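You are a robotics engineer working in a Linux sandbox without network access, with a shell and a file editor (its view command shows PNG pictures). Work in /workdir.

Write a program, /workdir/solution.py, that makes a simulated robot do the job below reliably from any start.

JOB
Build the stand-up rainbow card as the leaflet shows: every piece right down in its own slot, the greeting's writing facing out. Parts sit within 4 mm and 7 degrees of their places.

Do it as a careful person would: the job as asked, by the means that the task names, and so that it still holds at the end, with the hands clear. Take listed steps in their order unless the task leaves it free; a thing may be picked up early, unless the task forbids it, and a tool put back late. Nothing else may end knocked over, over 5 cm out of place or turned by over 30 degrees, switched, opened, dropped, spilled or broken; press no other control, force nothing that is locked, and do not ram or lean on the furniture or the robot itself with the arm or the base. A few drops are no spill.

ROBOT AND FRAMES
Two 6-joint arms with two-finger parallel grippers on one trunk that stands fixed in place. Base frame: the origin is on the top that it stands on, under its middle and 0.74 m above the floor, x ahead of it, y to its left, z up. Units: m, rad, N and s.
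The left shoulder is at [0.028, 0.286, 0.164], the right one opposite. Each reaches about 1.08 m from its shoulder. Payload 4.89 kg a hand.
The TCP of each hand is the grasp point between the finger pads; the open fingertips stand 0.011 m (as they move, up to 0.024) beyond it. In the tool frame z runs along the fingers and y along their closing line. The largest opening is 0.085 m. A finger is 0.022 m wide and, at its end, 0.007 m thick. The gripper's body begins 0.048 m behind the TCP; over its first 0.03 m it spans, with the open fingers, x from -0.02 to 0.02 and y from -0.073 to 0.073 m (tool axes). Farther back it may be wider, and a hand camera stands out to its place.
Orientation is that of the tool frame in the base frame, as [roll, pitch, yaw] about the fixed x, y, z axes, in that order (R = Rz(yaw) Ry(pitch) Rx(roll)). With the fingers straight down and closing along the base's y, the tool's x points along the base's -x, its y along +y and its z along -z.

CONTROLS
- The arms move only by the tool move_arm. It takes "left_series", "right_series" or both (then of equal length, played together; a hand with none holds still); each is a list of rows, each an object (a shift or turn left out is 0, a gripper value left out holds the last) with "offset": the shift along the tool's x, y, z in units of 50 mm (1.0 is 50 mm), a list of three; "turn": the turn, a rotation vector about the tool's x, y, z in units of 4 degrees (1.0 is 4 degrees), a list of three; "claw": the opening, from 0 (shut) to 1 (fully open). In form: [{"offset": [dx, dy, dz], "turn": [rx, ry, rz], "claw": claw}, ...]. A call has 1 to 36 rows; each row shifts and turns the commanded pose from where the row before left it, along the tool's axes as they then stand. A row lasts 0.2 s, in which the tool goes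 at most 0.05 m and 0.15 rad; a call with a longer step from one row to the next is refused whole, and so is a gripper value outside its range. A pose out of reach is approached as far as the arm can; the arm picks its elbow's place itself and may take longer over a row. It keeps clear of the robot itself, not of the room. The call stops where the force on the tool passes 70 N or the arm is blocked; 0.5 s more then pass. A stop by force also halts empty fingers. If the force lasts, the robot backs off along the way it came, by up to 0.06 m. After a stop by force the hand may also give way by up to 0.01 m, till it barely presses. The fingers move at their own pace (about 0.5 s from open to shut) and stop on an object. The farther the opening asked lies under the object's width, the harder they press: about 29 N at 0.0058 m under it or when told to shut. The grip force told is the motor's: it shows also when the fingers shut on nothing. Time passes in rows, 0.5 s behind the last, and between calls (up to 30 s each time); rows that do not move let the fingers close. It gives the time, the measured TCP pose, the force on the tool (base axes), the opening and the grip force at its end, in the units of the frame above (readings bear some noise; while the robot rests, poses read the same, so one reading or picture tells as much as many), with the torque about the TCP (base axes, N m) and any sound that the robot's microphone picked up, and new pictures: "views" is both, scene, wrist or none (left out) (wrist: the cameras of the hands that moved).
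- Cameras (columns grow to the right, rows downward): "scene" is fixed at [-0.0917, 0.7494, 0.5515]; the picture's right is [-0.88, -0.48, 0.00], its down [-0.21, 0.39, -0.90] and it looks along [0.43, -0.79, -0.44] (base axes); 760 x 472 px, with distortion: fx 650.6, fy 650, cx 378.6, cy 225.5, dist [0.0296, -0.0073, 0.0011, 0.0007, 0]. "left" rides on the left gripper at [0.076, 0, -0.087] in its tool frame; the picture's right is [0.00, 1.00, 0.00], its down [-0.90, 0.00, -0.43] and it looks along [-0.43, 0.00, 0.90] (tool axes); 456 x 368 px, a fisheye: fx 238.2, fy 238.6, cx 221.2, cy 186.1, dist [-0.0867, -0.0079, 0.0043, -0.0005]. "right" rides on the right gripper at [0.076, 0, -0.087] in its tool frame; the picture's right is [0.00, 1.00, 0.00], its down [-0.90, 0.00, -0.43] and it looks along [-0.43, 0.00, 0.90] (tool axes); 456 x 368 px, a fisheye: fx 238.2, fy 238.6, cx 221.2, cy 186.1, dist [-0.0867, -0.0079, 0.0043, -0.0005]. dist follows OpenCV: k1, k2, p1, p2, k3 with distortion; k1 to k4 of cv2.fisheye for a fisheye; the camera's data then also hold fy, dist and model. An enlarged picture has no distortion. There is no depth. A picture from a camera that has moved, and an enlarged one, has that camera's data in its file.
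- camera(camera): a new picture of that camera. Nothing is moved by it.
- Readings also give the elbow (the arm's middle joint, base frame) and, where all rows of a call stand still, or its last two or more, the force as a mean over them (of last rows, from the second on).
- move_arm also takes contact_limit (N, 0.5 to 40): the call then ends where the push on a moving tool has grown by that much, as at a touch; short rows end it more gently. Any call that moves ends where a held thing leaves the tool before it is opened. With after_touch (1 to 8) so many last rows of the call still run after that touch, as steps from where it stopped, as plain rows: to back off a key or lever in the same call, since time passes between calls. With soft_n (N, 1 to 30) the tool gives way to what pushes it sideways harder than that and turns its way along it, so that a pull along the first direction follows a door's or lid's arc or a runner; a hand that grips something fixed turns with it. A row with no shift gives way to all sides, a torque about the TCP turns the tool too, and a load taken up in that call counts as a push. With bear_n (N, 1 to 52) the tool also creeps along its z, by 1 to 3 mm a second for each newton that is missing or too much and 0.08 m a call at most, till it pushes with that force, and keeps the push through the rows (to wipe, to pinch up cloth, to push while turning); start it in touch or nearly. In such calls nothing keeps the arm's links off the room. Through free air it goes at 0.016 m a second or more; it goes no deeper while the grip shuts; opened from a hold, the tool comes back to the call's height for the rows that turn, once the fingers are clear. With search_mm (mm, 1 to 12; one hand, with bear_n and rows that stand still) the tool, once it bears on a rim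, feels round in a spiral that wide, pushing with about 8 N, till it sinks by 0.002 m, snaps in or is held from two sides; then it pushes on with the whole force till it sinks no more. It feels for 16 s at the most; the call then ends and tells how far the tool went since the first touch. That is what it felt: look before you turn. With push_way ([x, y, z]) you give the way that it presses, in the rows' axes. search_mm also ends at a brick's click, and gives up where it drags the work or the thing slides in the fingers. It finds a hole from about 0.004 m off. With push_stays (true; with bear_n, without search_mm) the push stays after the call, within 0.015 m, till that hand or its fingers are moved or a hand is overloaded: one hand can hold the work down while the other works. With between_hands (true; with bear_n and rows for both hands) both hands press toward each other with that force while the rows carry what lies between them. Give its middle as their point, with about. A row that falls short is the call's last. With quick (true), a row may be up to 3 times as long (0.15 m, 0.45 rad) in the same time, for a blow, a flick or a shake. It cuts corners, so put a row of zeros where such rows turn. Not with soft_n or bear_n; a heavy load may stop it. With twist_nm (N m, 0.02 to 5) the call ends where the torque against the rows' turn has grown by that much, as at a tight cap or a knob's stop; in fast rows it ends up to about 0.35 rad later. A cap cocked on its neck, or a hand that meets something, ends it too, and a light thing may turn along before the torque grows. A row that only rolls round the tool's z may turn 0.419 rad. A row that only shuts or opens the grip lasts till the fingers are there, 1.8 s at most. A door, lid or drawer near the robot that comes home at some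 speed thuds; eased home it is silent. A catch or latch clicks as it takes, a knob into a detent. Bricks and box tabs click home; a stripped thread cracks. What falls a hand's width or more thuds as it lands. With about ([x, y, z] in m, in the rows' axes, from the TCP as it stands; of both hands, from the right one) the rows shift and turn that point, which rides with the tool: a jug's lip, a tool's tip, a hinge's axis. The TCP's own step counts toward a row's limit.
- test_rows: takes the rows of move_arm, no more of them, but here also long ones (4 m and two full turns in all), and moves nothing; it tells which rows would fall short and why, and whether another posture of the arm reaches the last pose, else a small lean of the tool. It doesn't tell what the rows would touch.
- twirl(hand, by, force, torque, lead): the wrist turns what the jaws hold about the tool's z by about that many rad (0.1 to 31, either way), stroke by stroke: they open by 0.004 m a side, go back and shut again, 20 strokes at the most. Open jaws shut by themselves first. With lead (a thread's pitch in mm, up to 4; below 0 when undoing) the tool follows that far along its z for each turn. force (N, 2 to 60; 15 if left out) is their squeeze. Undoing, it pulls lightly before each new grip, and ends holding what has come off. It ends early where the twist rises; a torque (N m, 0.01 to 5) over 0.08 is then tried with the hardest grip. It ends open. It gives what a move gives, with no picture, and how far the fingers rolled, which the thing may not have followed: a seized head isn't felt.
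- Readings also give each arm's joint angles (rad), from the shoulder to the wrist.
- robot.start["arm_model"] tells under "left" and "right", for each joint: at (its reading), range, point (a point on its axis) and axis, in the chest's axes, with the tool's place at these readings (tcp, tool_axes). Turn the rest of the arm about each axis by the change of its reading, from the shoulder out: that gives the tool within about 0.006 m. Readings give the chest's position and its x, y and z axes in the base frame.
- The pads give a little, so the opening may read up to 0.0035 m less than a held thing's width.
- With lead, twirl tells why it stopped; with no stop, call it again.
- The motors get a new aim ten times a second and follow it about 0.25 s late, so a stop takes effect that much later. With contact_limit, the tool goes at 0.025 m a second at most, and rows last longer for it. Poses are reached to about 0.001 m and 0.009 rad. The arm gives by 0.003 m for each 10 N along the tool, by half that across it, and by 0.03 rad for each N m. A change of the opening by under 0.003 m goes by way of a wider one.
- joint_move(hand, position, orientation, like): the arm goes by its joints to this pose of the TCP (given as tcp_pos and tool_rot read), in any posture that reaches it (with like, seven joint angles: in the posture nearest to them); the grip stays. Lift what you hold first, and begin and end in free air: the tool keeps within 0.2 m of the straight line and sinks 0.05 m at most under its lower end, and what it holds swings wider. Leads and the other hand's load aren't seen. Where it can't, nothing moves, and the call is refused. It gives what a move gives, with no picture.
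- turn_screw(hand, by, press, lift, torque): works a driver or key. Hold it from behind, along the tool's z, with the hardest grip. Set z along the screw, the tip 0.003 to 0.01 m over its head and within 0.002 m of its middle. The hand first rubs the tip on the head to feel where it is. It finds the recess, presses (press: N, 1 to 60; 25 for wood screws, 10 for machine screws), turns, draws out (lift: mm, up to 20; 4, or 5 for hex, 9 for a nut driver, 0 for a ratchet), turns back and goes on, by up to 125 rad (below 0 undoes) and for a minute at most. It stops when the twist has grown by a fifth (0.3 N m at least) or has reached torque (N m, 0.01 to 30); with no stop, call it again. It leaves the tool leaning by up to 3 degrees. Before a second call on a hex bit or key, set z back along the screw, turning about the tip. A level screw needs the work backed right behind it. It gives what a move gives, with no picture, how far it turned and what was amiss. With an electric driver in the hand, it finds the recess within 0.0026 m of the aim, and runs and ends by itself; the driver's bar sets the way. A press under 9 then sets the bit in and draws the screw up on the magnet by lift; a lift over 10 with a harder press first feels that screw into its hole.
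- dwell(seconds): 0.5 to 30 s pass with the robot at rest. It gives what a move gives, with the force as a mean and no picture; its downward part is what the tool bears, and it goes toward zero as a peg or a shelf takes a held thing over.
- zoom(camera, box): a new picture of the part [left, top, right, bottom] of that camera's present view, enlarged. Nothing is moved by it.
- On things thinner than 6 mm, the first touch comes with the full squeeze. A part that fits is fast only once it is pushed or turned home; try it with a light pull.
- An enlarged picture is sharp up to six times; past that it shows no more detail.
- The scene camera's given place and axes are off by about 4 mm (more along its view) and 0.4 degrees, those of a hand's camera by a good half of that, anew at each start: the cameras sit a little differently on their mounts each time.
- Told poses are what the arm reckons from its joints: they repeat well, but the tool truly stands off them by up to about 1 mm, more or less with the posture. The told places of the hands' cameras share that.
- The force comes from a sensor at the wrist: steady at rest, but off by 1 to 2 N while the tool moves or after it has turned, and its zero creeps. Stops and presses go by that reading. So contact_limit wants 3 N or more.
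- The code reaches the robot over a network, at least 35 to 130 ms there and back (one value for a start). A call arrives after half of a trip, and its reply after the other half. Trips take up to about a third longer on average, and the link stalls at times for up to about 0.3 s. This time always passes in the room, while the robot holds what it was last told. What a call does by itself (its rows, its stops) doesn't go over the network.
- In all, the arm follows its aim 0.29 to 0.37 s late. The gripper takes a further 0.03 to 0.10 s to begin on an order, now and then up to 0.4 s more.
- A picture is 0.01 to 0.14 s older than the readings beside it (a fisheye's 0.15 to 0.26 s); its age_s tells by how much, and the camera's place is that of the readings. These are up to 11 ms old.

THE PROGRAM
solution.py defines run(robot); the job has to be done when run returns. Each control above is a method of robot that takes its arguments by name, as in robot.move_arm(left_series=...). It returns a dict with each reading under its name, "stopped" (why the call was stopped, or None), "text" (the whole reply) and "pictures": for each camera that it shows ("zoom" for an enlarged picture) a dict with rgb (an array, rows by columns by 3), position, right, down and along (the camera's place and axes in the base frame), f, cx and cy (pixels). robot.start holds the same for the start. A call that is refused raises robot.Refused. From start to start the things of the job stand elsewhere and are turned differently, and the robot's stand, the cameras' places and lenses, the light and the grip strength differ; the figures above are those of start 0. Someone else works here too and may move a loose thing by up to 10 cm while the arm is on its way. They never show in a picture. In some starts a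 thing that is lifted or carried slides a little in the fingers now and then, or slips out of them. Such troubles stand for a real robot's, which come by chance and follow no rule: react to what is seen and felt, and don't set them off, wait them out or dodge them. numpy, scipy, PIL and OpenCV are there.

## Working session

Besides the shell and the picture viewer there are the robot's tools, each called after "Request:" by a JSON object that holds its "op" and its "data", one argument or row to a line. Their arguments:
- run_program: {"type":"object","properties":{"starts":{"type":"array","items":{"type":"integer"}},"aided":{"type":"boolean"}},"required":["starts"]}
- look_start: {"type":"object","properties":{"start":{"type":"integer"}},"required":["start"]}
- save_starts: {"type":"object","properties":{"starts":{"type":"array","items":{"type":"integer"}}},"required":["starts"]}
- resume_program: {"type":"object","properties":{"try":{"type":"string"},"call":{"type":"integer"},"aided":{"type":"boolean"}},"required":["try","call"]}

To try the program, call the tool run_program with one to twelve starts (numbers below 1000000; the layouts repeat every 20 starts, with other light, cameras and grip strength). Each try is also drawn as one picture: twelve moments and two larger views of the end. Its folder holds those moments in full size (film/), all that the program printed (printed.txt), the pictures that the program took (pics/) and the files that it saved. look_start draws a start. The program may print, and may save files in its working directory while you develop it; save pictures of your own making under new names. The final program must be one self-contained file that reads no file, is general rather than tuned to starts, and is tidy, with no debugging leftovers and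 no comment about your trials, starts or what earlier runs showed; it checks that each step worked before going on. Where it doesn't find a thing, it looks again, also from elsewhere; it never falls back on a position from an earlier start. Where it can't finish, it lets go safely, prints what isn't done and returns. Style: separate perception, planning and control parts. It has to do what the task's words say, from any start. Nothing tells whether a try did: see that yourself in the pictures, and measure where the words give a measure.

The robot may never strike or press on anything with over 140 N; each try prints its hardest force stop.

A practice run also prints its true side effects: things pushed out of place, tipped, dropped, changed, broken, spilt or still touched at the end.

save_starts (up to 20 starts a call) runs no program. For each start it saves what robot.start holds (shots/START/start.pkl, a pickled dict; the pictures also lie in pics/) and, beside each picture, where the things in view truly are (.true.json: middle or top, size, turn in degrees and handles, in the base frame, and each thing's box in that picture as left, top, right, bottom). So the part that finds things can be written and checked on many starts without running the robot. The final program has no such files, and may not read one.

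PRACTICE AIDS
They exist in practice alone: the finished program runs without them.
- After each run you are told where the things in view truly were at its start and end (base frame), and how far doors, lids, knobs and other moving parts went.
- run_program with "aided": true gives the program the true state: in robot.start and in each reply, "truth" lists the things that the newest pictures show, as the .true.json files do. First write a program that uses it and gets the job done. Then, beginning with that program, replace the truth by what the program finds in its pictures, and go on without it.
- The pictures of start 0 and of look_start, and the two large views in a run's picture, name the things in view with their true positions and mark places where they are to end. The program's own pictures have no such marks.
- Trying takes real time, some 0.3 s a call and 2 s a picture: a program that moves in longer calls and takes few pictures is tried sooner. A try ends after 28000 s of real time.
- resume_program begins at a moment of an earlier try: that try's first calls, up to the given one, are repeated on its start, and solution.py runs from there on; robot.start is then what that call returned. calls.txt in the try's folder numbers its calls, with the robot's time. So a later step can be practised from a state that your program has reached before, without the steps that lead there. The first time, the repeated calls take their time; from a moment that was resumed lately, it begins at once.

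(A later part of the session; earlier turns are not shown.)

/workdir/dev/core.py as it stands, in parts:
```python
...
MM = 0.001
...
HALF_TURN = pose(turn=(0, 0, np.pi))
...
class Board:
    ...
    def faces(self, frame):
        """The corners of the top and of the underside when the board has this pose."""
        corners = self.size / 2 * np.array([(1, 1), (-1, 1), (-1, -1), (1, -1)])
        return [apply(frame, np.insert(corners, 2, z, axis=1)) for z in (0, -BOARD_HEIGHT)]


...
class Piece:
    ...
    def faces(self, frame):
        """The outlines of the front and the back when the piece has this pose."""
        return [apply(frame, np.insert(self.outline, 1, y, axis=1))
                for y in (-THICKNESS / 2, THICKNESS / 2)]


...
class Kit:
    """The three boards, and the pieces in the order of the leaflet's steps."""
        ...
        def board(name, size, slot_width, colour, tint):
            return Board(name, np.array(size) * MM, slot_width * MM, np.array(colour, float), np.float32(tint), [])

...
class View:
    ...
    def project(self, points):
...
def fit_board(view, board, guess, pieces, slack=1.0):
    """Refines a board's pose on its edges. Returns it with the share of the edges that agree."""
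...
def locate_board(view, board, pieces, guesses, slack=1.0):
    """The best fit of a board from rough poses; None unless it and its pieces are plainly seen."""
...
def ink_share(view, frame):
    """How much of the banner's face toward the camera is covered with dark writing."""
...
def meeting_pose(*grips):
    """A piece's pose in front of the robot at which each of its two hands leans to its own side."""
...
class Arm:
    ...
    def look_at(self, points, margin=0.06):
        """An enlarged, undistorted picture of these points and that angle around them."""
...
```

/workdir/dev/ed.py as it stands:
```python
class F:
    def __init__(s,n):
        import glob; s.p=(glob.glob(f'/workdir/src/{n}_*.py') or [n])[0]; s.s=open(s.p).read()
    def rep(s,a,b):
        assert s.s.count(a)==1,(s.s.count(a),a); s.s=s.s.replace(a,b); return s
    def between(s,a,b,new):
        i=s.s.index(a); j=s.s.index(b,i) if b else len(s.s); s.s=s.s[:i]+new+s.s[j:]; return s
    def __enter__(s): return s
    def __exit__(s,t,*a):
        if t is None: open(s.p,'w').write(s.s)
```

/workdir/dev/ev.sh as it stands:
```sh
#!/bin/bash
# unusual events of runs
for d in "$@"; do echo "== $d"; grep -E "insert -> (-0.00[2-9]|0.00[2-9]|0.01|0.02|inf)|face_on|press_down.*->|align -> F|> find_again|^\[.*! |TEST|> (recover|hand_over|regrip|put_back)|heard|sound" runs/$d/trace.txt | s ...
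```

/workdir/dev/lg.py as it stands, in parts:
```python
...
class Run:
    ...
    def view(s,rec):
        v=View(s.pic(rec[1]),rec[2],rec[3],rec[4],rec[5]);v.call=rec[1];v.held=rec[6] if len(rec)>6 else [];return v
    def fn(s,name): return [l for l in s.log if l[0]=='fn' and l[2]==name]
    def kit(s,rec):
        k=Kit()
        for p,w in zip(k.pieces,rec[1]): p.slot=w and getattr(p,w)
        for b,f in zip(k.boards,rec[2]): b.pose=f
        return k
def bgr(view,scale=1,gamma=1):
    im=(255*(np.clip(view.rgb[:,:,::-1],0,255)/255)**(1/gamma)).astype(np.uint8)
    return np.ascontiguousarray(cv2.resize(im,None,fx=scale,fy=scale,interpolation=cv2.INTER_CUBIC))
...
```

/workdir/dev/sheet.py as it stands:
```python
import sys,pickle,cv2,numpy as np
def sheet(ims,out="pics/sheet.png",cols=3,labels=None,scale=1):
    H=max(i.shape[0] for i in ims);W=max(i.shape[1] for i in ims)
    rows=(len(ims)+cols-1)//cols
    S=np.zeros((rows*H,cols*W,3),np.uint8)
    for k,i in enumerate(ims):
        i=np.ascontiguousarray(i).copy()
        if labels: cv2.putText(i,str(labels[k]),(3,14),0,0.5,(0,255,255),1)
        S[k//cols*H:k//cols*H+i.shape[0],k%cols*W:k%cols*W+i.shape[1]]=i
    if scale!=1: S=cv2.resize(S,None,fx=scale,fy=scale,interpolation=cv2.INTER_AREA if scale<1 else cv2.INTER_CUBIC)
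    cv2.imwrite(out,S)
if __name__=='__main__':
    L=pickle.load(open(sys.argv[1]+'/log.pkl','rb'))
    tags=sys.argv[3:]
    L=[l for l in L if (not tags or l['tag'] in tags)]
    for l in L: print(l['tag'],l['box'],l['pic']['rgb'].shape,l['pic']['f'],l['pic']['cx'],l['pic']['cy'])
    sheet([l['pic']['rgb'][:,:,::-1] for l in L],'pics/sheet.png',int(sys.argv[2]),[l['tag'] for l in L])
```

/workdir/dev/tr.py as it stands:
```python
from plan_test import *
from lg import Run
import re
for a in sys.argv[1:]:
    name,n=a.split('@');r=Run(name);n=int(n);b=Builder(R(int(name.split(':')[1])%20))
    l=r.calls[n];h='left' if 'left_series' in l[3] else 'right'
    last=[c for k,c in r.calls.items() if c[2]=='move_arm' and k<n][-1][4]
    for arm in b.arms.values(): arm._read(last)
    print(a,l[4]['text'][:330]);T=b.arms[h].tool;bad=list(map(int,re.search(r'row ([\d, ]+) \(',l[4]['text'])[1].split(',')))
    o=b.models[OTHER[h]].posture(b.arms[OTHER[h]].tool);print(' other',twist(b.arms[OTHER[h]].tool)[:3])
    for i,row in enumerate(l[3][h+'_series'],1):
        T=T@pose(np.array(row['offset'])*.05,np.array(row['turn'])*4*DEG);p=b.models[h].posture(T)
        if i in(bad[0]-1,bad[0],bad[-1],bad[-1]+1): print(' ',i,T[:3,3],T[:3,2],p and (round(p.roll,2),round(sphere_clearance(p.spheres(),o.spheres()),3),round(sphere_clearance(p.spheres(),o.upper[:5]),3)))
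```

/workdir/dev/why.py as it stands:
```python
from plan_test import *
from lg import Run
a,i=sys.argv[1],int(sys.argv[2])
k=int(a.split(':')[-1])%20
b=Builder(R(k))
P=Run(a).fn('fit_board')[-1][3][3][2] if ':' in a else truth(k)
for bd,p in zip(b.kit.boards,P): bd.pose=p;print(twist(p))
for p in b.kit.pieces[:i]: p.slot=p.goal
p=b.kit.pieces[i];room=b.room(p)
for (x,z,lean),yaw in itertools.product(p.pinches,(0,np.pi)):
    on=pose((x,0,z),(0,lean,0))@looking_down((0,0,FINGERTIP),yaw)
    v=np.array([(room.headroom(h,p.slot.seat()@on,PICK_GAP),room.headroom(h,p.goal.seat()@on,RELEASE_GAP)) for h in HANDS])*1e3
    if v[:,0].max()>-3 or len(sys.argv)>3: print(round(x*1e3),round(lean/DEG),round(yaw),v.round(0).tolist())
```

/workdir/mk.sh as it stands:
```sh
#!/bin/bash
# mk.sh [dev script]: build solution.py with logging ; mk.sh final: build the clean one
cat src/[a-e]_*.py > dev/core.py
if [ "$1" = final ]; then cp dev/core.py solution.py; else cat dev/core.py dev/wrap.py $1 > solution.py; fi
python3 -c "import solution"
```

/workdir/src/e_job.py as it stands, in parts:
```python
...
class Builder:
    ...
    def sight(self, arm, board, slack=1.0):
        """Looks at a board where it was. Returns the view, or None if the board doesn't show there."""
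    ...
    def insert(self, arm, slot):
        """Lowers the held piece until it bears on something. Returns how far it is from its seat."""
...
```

```bash
cd /workdir; grep -n TEST runs/019_start15/trace.txt | sed -E 's/ [0-9.]+\]/]/; s/TEST (.).*\(row ([0-9]+): ([^;]*);.*/T\1:\2:\3/; s/the arm would meet the //' | awk '{printf "%s; ", $0}' | sed 's/  */ /g' | cut -c1-2500; echo; cd /workdir; python3 dev/tr.py 19:15@229 19:15@237 19:15@250 19:15@72; python3 dev/why.py 19:15 6; cat dev/plan_test.py; cat > dev/t_ink.py <<'E'
from lg import *
ims=[]
for name in sys.argv[1:]:
    r=Run(name)
    for l in r.fn('ink_share'):
        v=r.view(l[3][0]);im=bgr(v);k=Kit()
        for f in k.banner.faces(l[3][1]): cv2.polylines(im,[v.project(f).astype(np.int32)],True,(255,0,255),1)
        ims.append(im)
sheet(ims,3)
E
python3 dev/t_ink.py 19:15 19:1 19:8
```

```text
91:[39] Tl:2:other arm; 92:[40] Tl:2:other arm; 93:[41] Tl:2:other arm; 94:[42] Tl:2:other arm; 99:[47] Tr:20:other arm; 134:[72] Tr:10:other arm; 135:[73] Tr:10:other arm; 136:[74] Tr:10:other arm; 137:[75] Tr:9:other arm; 138:[76] Tr:9:other arm; 139:[77] Tr:8:other arm; 140:[78] Tr:30:other arm; 141:[79] Tr:30:other arm; 142:[80] Tr:30:other arm; 143:[81] Tr:29:other arm; 144:[82] Tr:29:other arm; 145:[83] Tr:28:other arm; 336:[228] Tl:27:robot's body; 337:[229] Tl:27:robot's body; 338:[230] Tl:27:robot's body; 339:[231] Tl:26:robot's body; 340:[232] Tl:30:robot's body; 341:[233] Tl:29:robot's body; 342:[234] Tl:29:robot's body; 343:[235] Tl:29:robot's body; 344:[236] Tl:29:robot's body; 345:[237] Tl:28:robot's body; 346:[238] Tl:28:robot's body; 347:[239] Tl:28:robot's body; 348:[240] Tl:27:robot's body; 349:[241] Tl:27:robot's body; 350:[242] Tl:28:robot's body; 351:[243] Tl:27:robot's body; 352:[244] Tl:27:robot's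 body; 353:[245] Tl:27:robot's body; 354:[246] Tl:27:robot's body; 355:[247] Tl:26:robot's body; 356:[248] Tl:25:robot's body; 357:[249] Tl:25:robot's body; 358:[250] Tl:25:robot's body; 

19:15@229 left hand would fall short: row 27, 28, 29, 30 (row 27: the arm would meet the robot's body; short by 0.04 m and 0.0 rad; no clear posture reaches the last pose from here; it does with the tool turned by [0.017, -0.227, -0.122] rad about the base axes)
 other [ 0.44 -0.35  0.42]
  26 [0.09 0.16 0.22] [ 0.46  0.44 -0.77] (np.float64(1.02), np.float64(0.265), np.float64(0.39))
  27 [0.09 0.16 0.18] [ 0.46  0.44 -0.77] (np.float64(1.02), np.float64(0.267), np.float64(0.382))
  30 [0.09 0.16 0.06] [ 0.46  0.44 -0.77] (np.float64(1.01), np.float64(0.255), np.float64(0.369))
19:15@237 left hand would fall short: row 28, 29, 30, 31 (row 28: the arm would meet the robot's body; short by 0.041 m and 0.0 rad; another posture of the arm reaches the last pose)
 other [ 0.44 -0.35  0.42]
  27 [0.2  0.27 0.22] [-0.56 -0.53 -0.64] (np.float64(-0.33), np.float64(0.333), np.float64(0.524))
  28 [0.2  0.27 0.18] [-0.56 -0.53 -0.64] (np.float64(-0.33), np.float64(0.332), np.float64(0.524))
  31 [0.2  0.27 0.06] [-0.56 -0.53 -0.64] (np.float64(-0.33), np.float64(0.353), np.float64(0.524))
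19:15@250 left hand would fall short: row 25, 26, 27, 28, 29, 30 (row 25: the arm would meet the robot's body; short by 0.028 m and 0.07 rad; no clear posture reaches the last pose from here; it does with the tool turned by [0.035, -0.209, -0.14] rad about the base axes)
 other [ 0.44 -0.35  0.42]
  24 [0.12 0.17 0.26] [ 0.5   0.55 -0.66] (np.float64(0.94), np.float64(0.251), np.float64(0.393))
  25 [0.09 0.16 0.26] [ 0.55  0.53 -0.65] (np.float64(0.87), np.float64(0.249), np.float64(0.391))
  30 [0.09 0.16 0.06] [ 0.55  0.53 -0.65] (np.float64(0.87), np.float64(0.244), np.float64(0.356))
19:15@72 right hand would fall short: row 10 (row 10: the arm would meet the other arm; short by 0.028 m and 0.0 rad; no clear posture reaches the last pose from here; it does with the tool turned by [0.262, 0.0, 0.0] rad about the base axes)
 other [-0.27  0.62  0.42]
  9 [0.03 0.33 0.16] [ 0.   -0.01 -1.  ] (np.float64(0.66), np.float64(0.06), np.float64(-0.011))
  10 [0.03 0.33 0.13] [ 0.   -0.01 -1.  ] (np.float64(0.66), np.float64(0.049), np.float64(-0.029))
[ 0.15  0.21  0.02  0.    0.   -2.37]
[ 0.34  0.46  0.02  0.    0.   -1.57]
[ 0.34 -0.04  0.02 -0.   -0.   -1.57]
0 0 0 [[9.0, -inf], [-inf, 1.0]]
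0 0 3 [[9.0, -inf], [-inf, 1.0]]
-13 -15 0 [[13.0, -inf], [-inf, 1.0]]
-13 -15 3 [[13.0, -inf], [-inf, 1.0]]
22 25 0 [[-inf, -inf], [13.0, -11.0]]
22 25 3 [[-inf, -inf], [13.0, -11.0]]
-22 -25 0 [[13.0, -inf], [-inf, 1.0]]
-22 -25 3 [[13.0, -inf], [-inf, 1.0]]
62 33 0 [[-inf, 2.0], [12.0, -56.0]]
62 33 3 [[-inf, 2.0], [12.0, -56.0]]
60 40 0 [[7.0, -2.0], [13.0, -69.0]]
60 40 3 [[7.0, 2.0], [13.0, -69.0]]
58 50 0 [[13.0, -18.0], [-3.0, -84.0]]
58 50 3 [[13.0, -1.0], [-3.0, -84.0]]
-62 -33 0 [[12.0, -inf], [-inf, 1.0]]
-62 -33 3 [[12.0, -inf], [-inf, 1.0]]
-60 -40 0 [[13.0, -inf], [-inf, 2.0]]
-60 -40 3 [[13.0, -inf], [-inf, 2.0]]
-58 -50 0 [[13.0, 3.0], [-inf, 3.0]]
-58 -50 3 [[13.0, 3.0], [-inf, 3.0]]
import sys,json,glob,pickle,time
from core import *
import core
np.set_printoptions(suppress=True,linewidth=200,precision=3)
def truth(s):
    T={}
    for f in glob.glob(f'shots/{s}/pics/*.true.json'):
        for t in json.load(open(f))['things']: T[t['name']]=t
    def P(n,dy=0): t=T[n];return pose(t['centre'][:2]+[.019],(0,0,t['yaw']*DEG))@pose((0,dy,0))
    return [P('slotted card base'),P('yellow rainbow arch'),P('greeting banner',.084)]
class R:
    def __init__(s,k): s.start=pickle.load(open(f'shots/{k}/start.pkl','rb'))
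def follow(s,path,gap=None,**k):
    for r in rows_along(s.aim,list(path)):
        assert np.linalg.norm(r['offset'])<=1 and np.linalg.norm(r['turn'])*4*DEG<=.15,r
    s.aim=s.tool=path[-1];s.gap=gap or s.gap;R.rows+=len(path);return True
if __name__=='__main__':
  Arm.follow=follow;Arm.objection=lambda s,p:''
  for k in map(int,sys.argv[1:]):
    b=Builder(R(k));R.rows=0;t0=time.time()
    for bd,p in zip(b.kit.boards,truth(k)): bd.pose=p
    for h,a in b.arms.items():
        a.aim=a.tool=looking_down((.4,.22*b.models[h].side,.42));a.gap=PICK_GAP
    o=[]
    for p in b.kit.pieces:
        try:
            g,direct=b.choose_grip(p,[]);a=b.arms[g.hand]
            b.travel(a,p.slot.seat()@g.on_piece,gap=PICK_GAP,ignored=p);a.aim=raised(p.slot.seat()@g.on_piece,LIFT_OUT);p.slot=None;a.piece,a.hold=p,inv(g.on_piece);a.gap=.003
            b.travel(a,raised(p.goal.seat(),LIFT_OUT)@g.on_piece);a.aim=raised(p.goal.seat()@g.on_piece,.04);a.piece=None;b.last_hand=a.hand
            oa=b.arms[OTHER[a.hand]].aim
            o.append(f"{g.hand[0]}{'+' if g.on_piece[0,0]>0 else '-'}{-np.degrees(np.arcsin(g.on_piece[2,0]))+1e-6:.0f}"+('' if direct else 'RELAY')+('B' if oa[0,3]<0.1 else ''))
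        except Trouble as e: o.append('FAIL:'+p.name+':'+str(e)[:8]);a.piece=None
        p.slot=p.goal
    print(k,*o,R.rows,round(time.time()-t0),flush=True)Traceback (most recent call last):
  File "/workdir/dev/t_ink.py", line 9, in <module>
    sheet(ims,3)
    ~~~~~^^^^^^^
  File "/workdir/dev/sheet.py", line 11, in sheet
    cv2.imwrite(out,S)
    ~~~~~~~~~~~^^^^^^^
cv2.error: OpenCV(4.12.0) :-1: error: (-5:Bad argument) in function 'imwrite'
> Overload resolution failed:
>  - Expected 'filename' to be a str or path-like object
>  - Expected 'filename' to be a str or path-like object
```

View /workdir/pics/sheet.png

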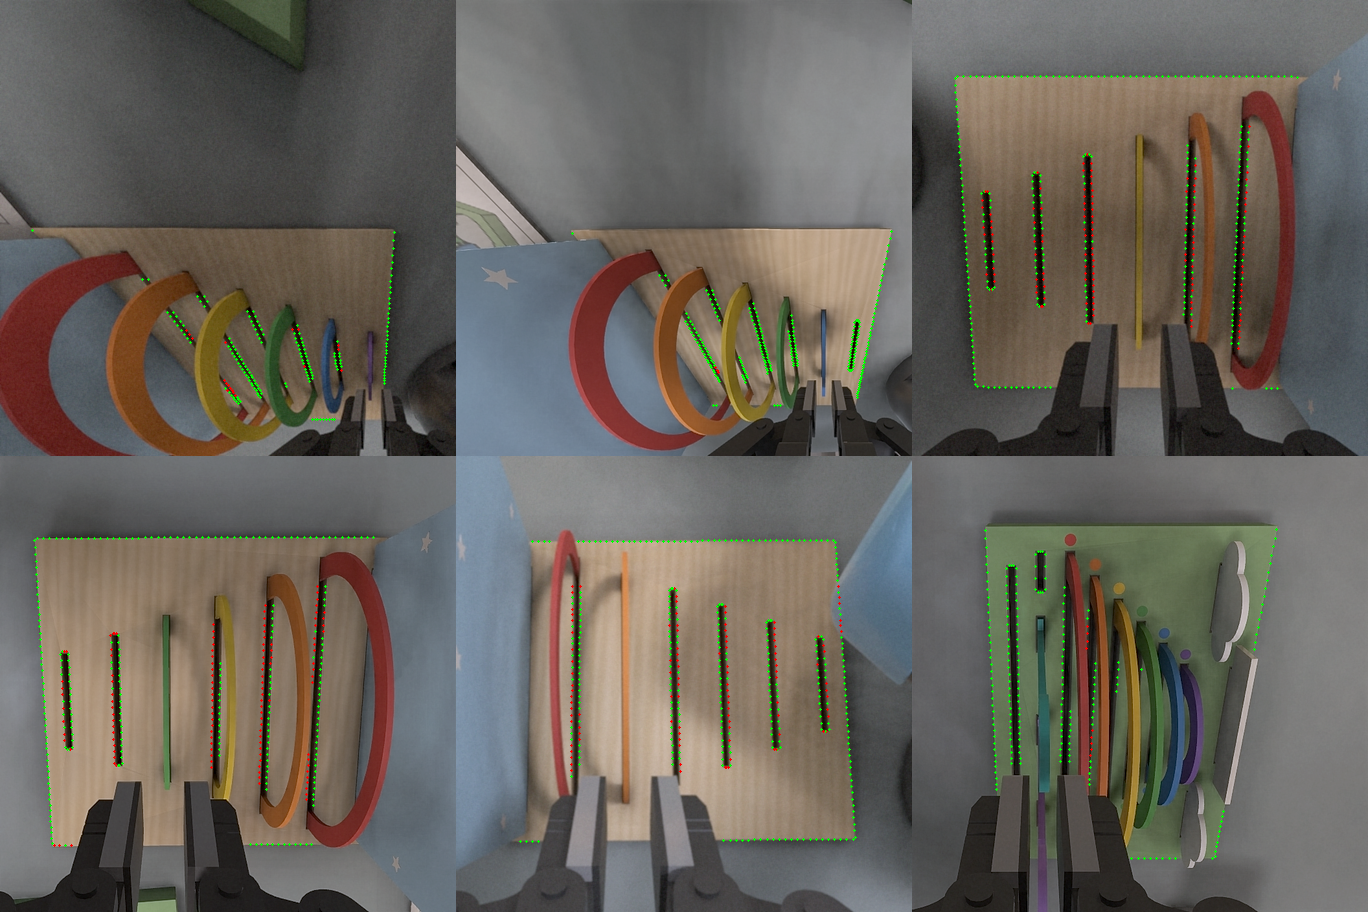

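```bash
cd /workdir; cat dev/sheet.py; python3 - <<'E'
import sys; sys.path.insert(0,'dev')
from ed import F
with F('e') as f:
    f.rep("""        for _ in range(2):
            frame, support = fit_board(view, board, board.pose, self.kit.pieces, slack)
        if support < 0.6:
            return None
""","""        frame, _ = fit_board(view, board, board.pose, self.kit.pieces, slack)
        frame, support = fit_board(view, board, frame, self.kit.pieces, slack)
        if support < 0.8:
            nearby = locate_board(view, board, self.kit.pieces, [board.pose], slack)
            if nearby is not None:
                frame = nearby
            elif support < 0.6:
                return None
""")
    f.between("            view = self.sight(arm, self.kit.base)\n            if view and ink_share","        print(\"The banner's","""            seen = self.sight(arm, self.kit.base)
            ink = ink_share(arm.look_at(banner.faces(banner.pose)), banner.pose) if seen else None
            if ink is None or (side < 0 and ink < 0.1):
                continue
            if side > 0 and ink > 0.1:
                banner.slot, banner.loose = None, banner.pose @ HALF_TURN
            return
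""")
with F('b') as f:
    f.rep('''is covered with dark writing."""''','''is covered with dark writing; None if it is hidden."""''')
    f.rep("if len(shade) else 0.0","if len(shade) > x.size / 2 else None")
with F('c') as f:
    f.rep("""        meeting = meeting_pose(giving, grip)
""","""        if spare < 4 * MM:
            return np.inf
        meeting = meeting_pose(giving, grip)
""")
    f.rep("if spare < 4 * MM or not all(","if not all(")
E
./mk.sh; sed -i 's/sheet(ims,3)/sheet(ims,cols=3)/' dev/t_ink.py; python3 dev/t_ink.py 19:15 19:1 19:8; python3 - <<'E'
import sys; sys.path.insert(0,'dev')
from lg import *
for s in (1,3,5,8,15,16,18,19):
    r=Run(f'19:{s}');v=np.array([(l[1],l[5][1]) for l in r.fn('fit_board')]);v=v[v[:,0]>40]
    print(s,len(v),np.percentile(v[:,1],[0,5,25,50]),sorted({int(a) for a,b in v if b<0.8}))
E
```

```text
import sys,pickle,cv2,numpy as np
def sheet(ims,out="pics/sheet.png",cols=3,labels=None,scale=1):
    H=max(i.shape[0] for i in ims);W=max(i.shape[1] for i in ims)
    rows=(len(ims)+cols-1)//cols
    S=np.zeros((rows*H,cols*W,3),np.uint8)
    for k,i in enumerate(ims):
        i=np.ascontiguousarray(i).copy()
        if labels: cv2.putText(i,str(labels[k]),(3,14),0,0.5,(0,255,255),1)
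        S[k//cols*H:k//cols*H+i.shape[0],k%cols*W:k%cols*W+i.shape[1]]=i
    if scale!=1: S=cv2.resize(S,None,fx=scale,fy=scale,interpolation=cv2.INTER_AREA if scale<1 else cv2.INTER_CUBIC)
    cv2.imwrite(out,S)
if __name__=='__main__':
    L=pickle.load(open(sys.argv[1]+'/log.pkl','rb'))
    tags=sys.argv[3:]
    L=[l for l in L if (not tags or l['tag'] in tags)]
    for l in L: print(l['tag'],l['box'],l['pic']['rgb'].shape,l['pic']['f'],l['pic']['cx'],l['pic']['cy'])
    sheet([l['pic']['rgb'][:,:,::-1] for l in L],'pics/sheet.png',int(sys.argv[2]),[l['tag'] for l in L])
1 154 [0.8  0.83 0.89 0.94] []
3 140 [0.74 0.81 0.91 0.96] [244, 272, 351]
5 164 [0.82 0.92 0.96 0.98] []
8 154 [0.7  0.84 0.91 0.94] [367, 369]
15 68 [0.77 0.82 0.89 0.94] [156]
16 156 [0.64 0.74 0.9  0.94] [129, 316, 336, 362, 364, 390, 392]
18 148 [0.78 0.84 0.92 0.95] [347]
19 150 [0.84 0.87 0.95 0.97] []
```

View /workdir/pics/sheet.png

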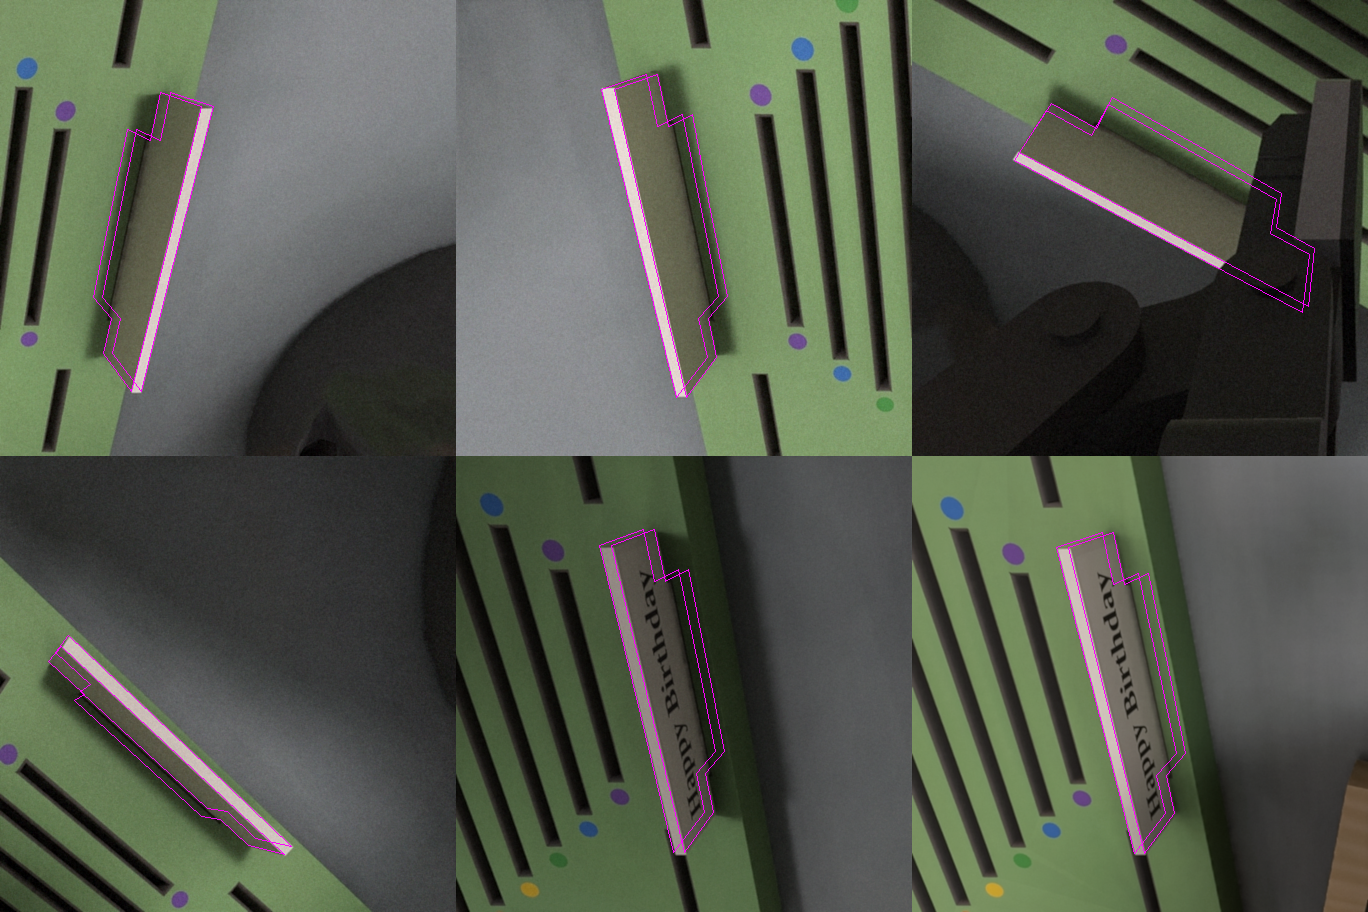

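```bash
cd /workdir; ls runs/019_start5 runs/019_start5/film | head -40 | tr '\n' ' '; dev/ev.sh 019_start{1,3,5,8,16,18,19}; grep -A45 "slipped" runs/019_start5/trace.txt | grep -v fit_board | cut -c1-150 | head -40
```

```text
runs/019_start5: calls.txt film film.png log.pkl pics printed.txt solution.py trace.txt  runs/019_start5/film: 00_0s.png 01_44s.png 02_72s.png 03_114s.png 04_166s.png 05_214s.png 06_303s.png 07_383s.png 08_527s.png 09_728s.png 10_810s.png 11_930s.png == 019_start1
[54] insert -> 0.0123;[115] Tl:joint 1;[116] Tl:joint 1;[119] Tl:joint 1;[120] Tl:joint 1;[121] Tl:joint 1;[122] Tl:joint 1;[125] Tl:joint 1;[126] Tl:joint 1;[127] Tl:joint 1;[128] Tl:joint 1;[131] Tl:joint 1;[132] Tl:joint 1;[133] Tl:joint 1;[134] Tl:joint 1;[137] Tl:joint 1;[138] Tl:joint 1;[139] Tl:joint 1;[140] Tl:joint 1;[143] Tl:joint 1;[144] Tl:joint 1;[145] Tl:joint 1;[146] Tl:joint 1;[149] Tl:joint 1;[150] Tl:joint 1;[151] Tl:joint 1;[152] Tl:joint 1;[155] Tl:joint 1;[156] Tl:joint 1;[157] Tl:joint 1;[158] Tl:joint 1;[161] Tl:joint 1;[162] Tl:joint 1;[163] Tl:joint 1;[164] Tl:joint 1;[167] Tl:joint 1;[168] Tl:joint 1;[169] Tl:joint 1;[170] Tl:joint 1;[173] Tl:joint 1;[174] Tl:joint 1;[175] Tl:joint 1;[176] Tl:joint 1;[179] Tl:joint 1;[180] Tl:joint 1;[181] Tl:joint 1;[182] Tl:joint 1;[185] Tl:joint 1;[186] Tl:joint 1;[333] insert -> 0.0142;[459] insert -> 0.0176;[465] face_on [ 3.75 0. -4.38 -0. -26.6 0. ] 0.9005;[471] align -> False;[477] face_on [ 5.78 0. -6.13 0. -39.88 0. ] 0.8977;
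== 019_start3
[113] Tr:other arm;[114] Tr:other arm;[115] Tr:other arm;[116] Tr:other arm;[117] Tr:other arm;[118] Tr:other arm;[128] Tr:other arm;[129] Tr:other arm;[130] Tr:other arm;[200] Tr:other arm;[201] Tr:other arm;[202] Tr:other arm;[203] Tr:other arm;[204] Tr:other arm;[205] Tr:other arm;[206] Tr:other arm;[207] Tr:other arm;[208] Tr:other arm;[209] Tr:other arm;[210] Tr:other arm;[211] Tr:other arm;[236] Tl:other arm;[317] insert -> 0.0040;
== 019_start5
[29] > find_again right card base;[88] insert -> 0.0172;[94] face_on [-2.49 0. -4.3 -0. 87.64 0. ] 0.8181;[103] insert -> 0.0119;[186] Tr:other arm;[187] Tr:other arm;[188] Tr:other arm;[189] Tr:other arm;[190] Tr:other arm;[191] Tr:other arm;[192] Tr:other arm;[193] Tr:other arm;[194] Tr:other arm;[195] Tr:other arm;[196] Tr:other arm;[197] Tr:other arm;[214] insert -> 0.0154;[218] insert -> 0.0151;[225] face_on [ 4.18 0. -7.3 -0. -78.41 0. ] 0.9951;[309] align -> False;[315] face_on [ 0.37 0. -13.97 0. -6.66 0. ] 0.9133;[370] move r 24 [359.3 -61.5 370.1] F [0.5, -0.1, -0.7] gap 0.0 31.5 stopped in row 14 (right hand): the held ;[370] ! place Trouble('it slipped out of the fingers');[394] > hand_over left;[410] face_on [ 0.62 0. -1.24 0. -2.73 -0. ] 0.9590;
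== 019_start8
[18] > find_again left card base;[173] align -> False;[179] face_on [ 0.33 0. -7.73 -0. 0.25 0. ] 0.9573;[218] insert -> 0.0031;[248] insert -> 0.0034;[275] insert -> 0.0150;[281] insert -> 0.0152;[289] face_on [ 3.3 0. -6.58 -0. -72.53 0. ] 0.9936;
== 019_start16
[87] insert -> 0.0131;[160] align -> False;[166] face_on [ 0.48 0. -7.9 0. -8.6 -0. ] 0.9883;[246] insert -> 0.0148;[251] insert -> 0.0140;[258] face_on [ 2.33 0. -3.56 0. -55.52 0. ] 0.9820;
== 019_start18
[132] insert -> 0.0132;[137] insert -> 0.0134;[144] face_on [ 4.41 0. -1.3 -0. -99.92 -0. ] 0.9837;
== 019_start19
[159] Tr:other arm;[160] Tr:other arm;[161] Tr:other arm;[162] Tr:other arm;[163] Tr:other arm;[164] Tr:other arm;[182] insert -> 0.0132;[188] insert -> 0.0133;[195] face_on [ 3.88 -0. -1.28 -0. -59.67 -0. ] 1.0;[254] insert -> 0.0125;[324] insert -> 0.0041;
[370 660.1] ! place Trouble('it slipped out of the fingers')
[370 660.1] > find_fallen  purple balloon
[372 666.0]    move r 24  [ 401.6 -219.   421.1] F [-0.88, -1.22, -0.64] gap 0.0121 0.1 
[374 668.9]    move l 9  [400.1 219.9 420.2] F [-0.63, -1.24, -0.08] gap 0.0121 0.0 
[375 668.9]   colour_patches purple balloon ->  cpu 0.2
[376 668.9]   colour_patches purple balloon ->  cpu 0.2
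[378 675.2]    move r 24  [491.   59.8 248.7] F [0.57, 0.78, -0.35] gap 0.0121 0.1 
[381 680.3]    move r 20  [ 538.8 -131.6  249.2] F [-0.64, -0.81, -0.5] gap 0.0121 0.0 
[384 685.3]    move r 20  [349.4 -77.5 249.3] F [-1.68, -2.76, -0.54] gap 0.0121 0.1 
[385 685.3]   fit_loose purple balloon -> ([ 400.93 -169.75   42.64  442.2  2189.41 1653.87], 0.6812) cpu 1.9
[387 691.4]    move r 12  [ 439.8 -349.3  421. ] F [-0.8, -1.6, -0.5] gap 0.0121 0.1 
[388 691.4]   choose_grip purple balloon -> (Grip(left x0 side1.0 lean-90 w6), False) cpu 0.8
[388 691.4] > pick  purple balloon Grip(left x0 side1.0 lean-90 w6)
[390 697.8]    move l 25  [442.8 -83.5  77.2] F [-3.92, -2.96, -0.9] gap 0.02 0.0 
[391 700.2]    move l 8 4 [441.3 -91.5  49.2] F [-0.2, -0.2, 0.7] gap 0.02 0.0 
[392 702.4]    move l 12 4 [441.1 -93.2  43.2] F [0.5, 0.0, 1.2] gap 0.02 0.1 stopped in row 8 (left hand): TOUCH
[393 705.0]    move l 8  [441.6 -93.7  43.2] F [1.01, 0.15, 3.15] gap 0.0059 43.7 
[394 707.2]    move l 7 8 [441.5 -93.8  66.6] F [-1.4, -0.2, -1.1] gap 0.0059 43.5 
[394 707.2]   pick purple balloon -> left cpu 0.1
[394 707.2] > hand_over  left
[396 711.2]    move r 13  [ 361.2 -150.8  499.6] F [-1.93, -3.05, -0.4] gap 0.0308 0.0 
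[398 719.4]    move l 36  [363.5  37.  384.2] F [4.13, 3.12, -1.53] gap 0.0059 43.3 
[399 720.4]    move l 1  [361.5  38.7 383.9] F [5.2, 2.6, -1.1] gap 0.0059 43.1 
[401 722.2]    move r 5  [360.1 -66.3 436.6] F [-1.05, -2.77, -0.36] gap 0.0308 0.0 
[402 725.2]    move r 11 4 [360.7 -38.8 415.3] F [-0.17, 0.06, -0.3] gap 0.0308 0.2 
[403 726.8]    move r 3  [360.7 -38.8 415.4] F [-0.04, 0.33, -0.14] gap 0.0029 39.9 
[404 728.4]    move l 3  [361.4  38.6 383.9] F [5.54, 3.36, -1.84] gap 0.02 0.0 
[405 730.4]    move l 6  [361.6 121.2 496.8] F [4.15, 3.95, -1.03] gap 0.02 0.0 
[405 730.4] > measure_hold  right
[407 733.5]    move r 11  [361.2 -79.3 420.3] F [1.02, 1.97, -0.4] gap 0.0029 40.3 
[409 740.7]    move l 31  [361.1  78.4 439.6] F [-1.91, 0.02, -1.66] gap 0.02 0.1 
[410 740.7]   fingers [ 0.86 -0.    0.   -0.    0.   -0.  ]
[410 740.7]   face_on [ 0.62  0.   -1.24  0.   -2.73 -0.  ] 0.9590643274853801
[410 740.7]   hand_over -> right cpu 0.8
[410 740.7] > place  right card base
[412 746.6]    move l 22  [439.6 349.7 421. ] F [3.9, 1.4, -1.4] gap 0.02 0.1 
[414 753.9]    move r 32  [165.3 103.9 370.8] F [2.55, 4.16, -0.48] gap 0.0029 39.6 
[415 753.9]   edge_on [-0.   -0.    0.    0.05  0.    0.74]
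[416 757.1]    move r 11  [164.5 103.1 208.1] F [2.42, 4.41, -0.42] gap 0.0029 40.0 
[418 760.1]    move r 10 3.5 [165.4 103.8 187. ] F [0.23, 0.06, 0.01] gap 0.0029 40.4 
```

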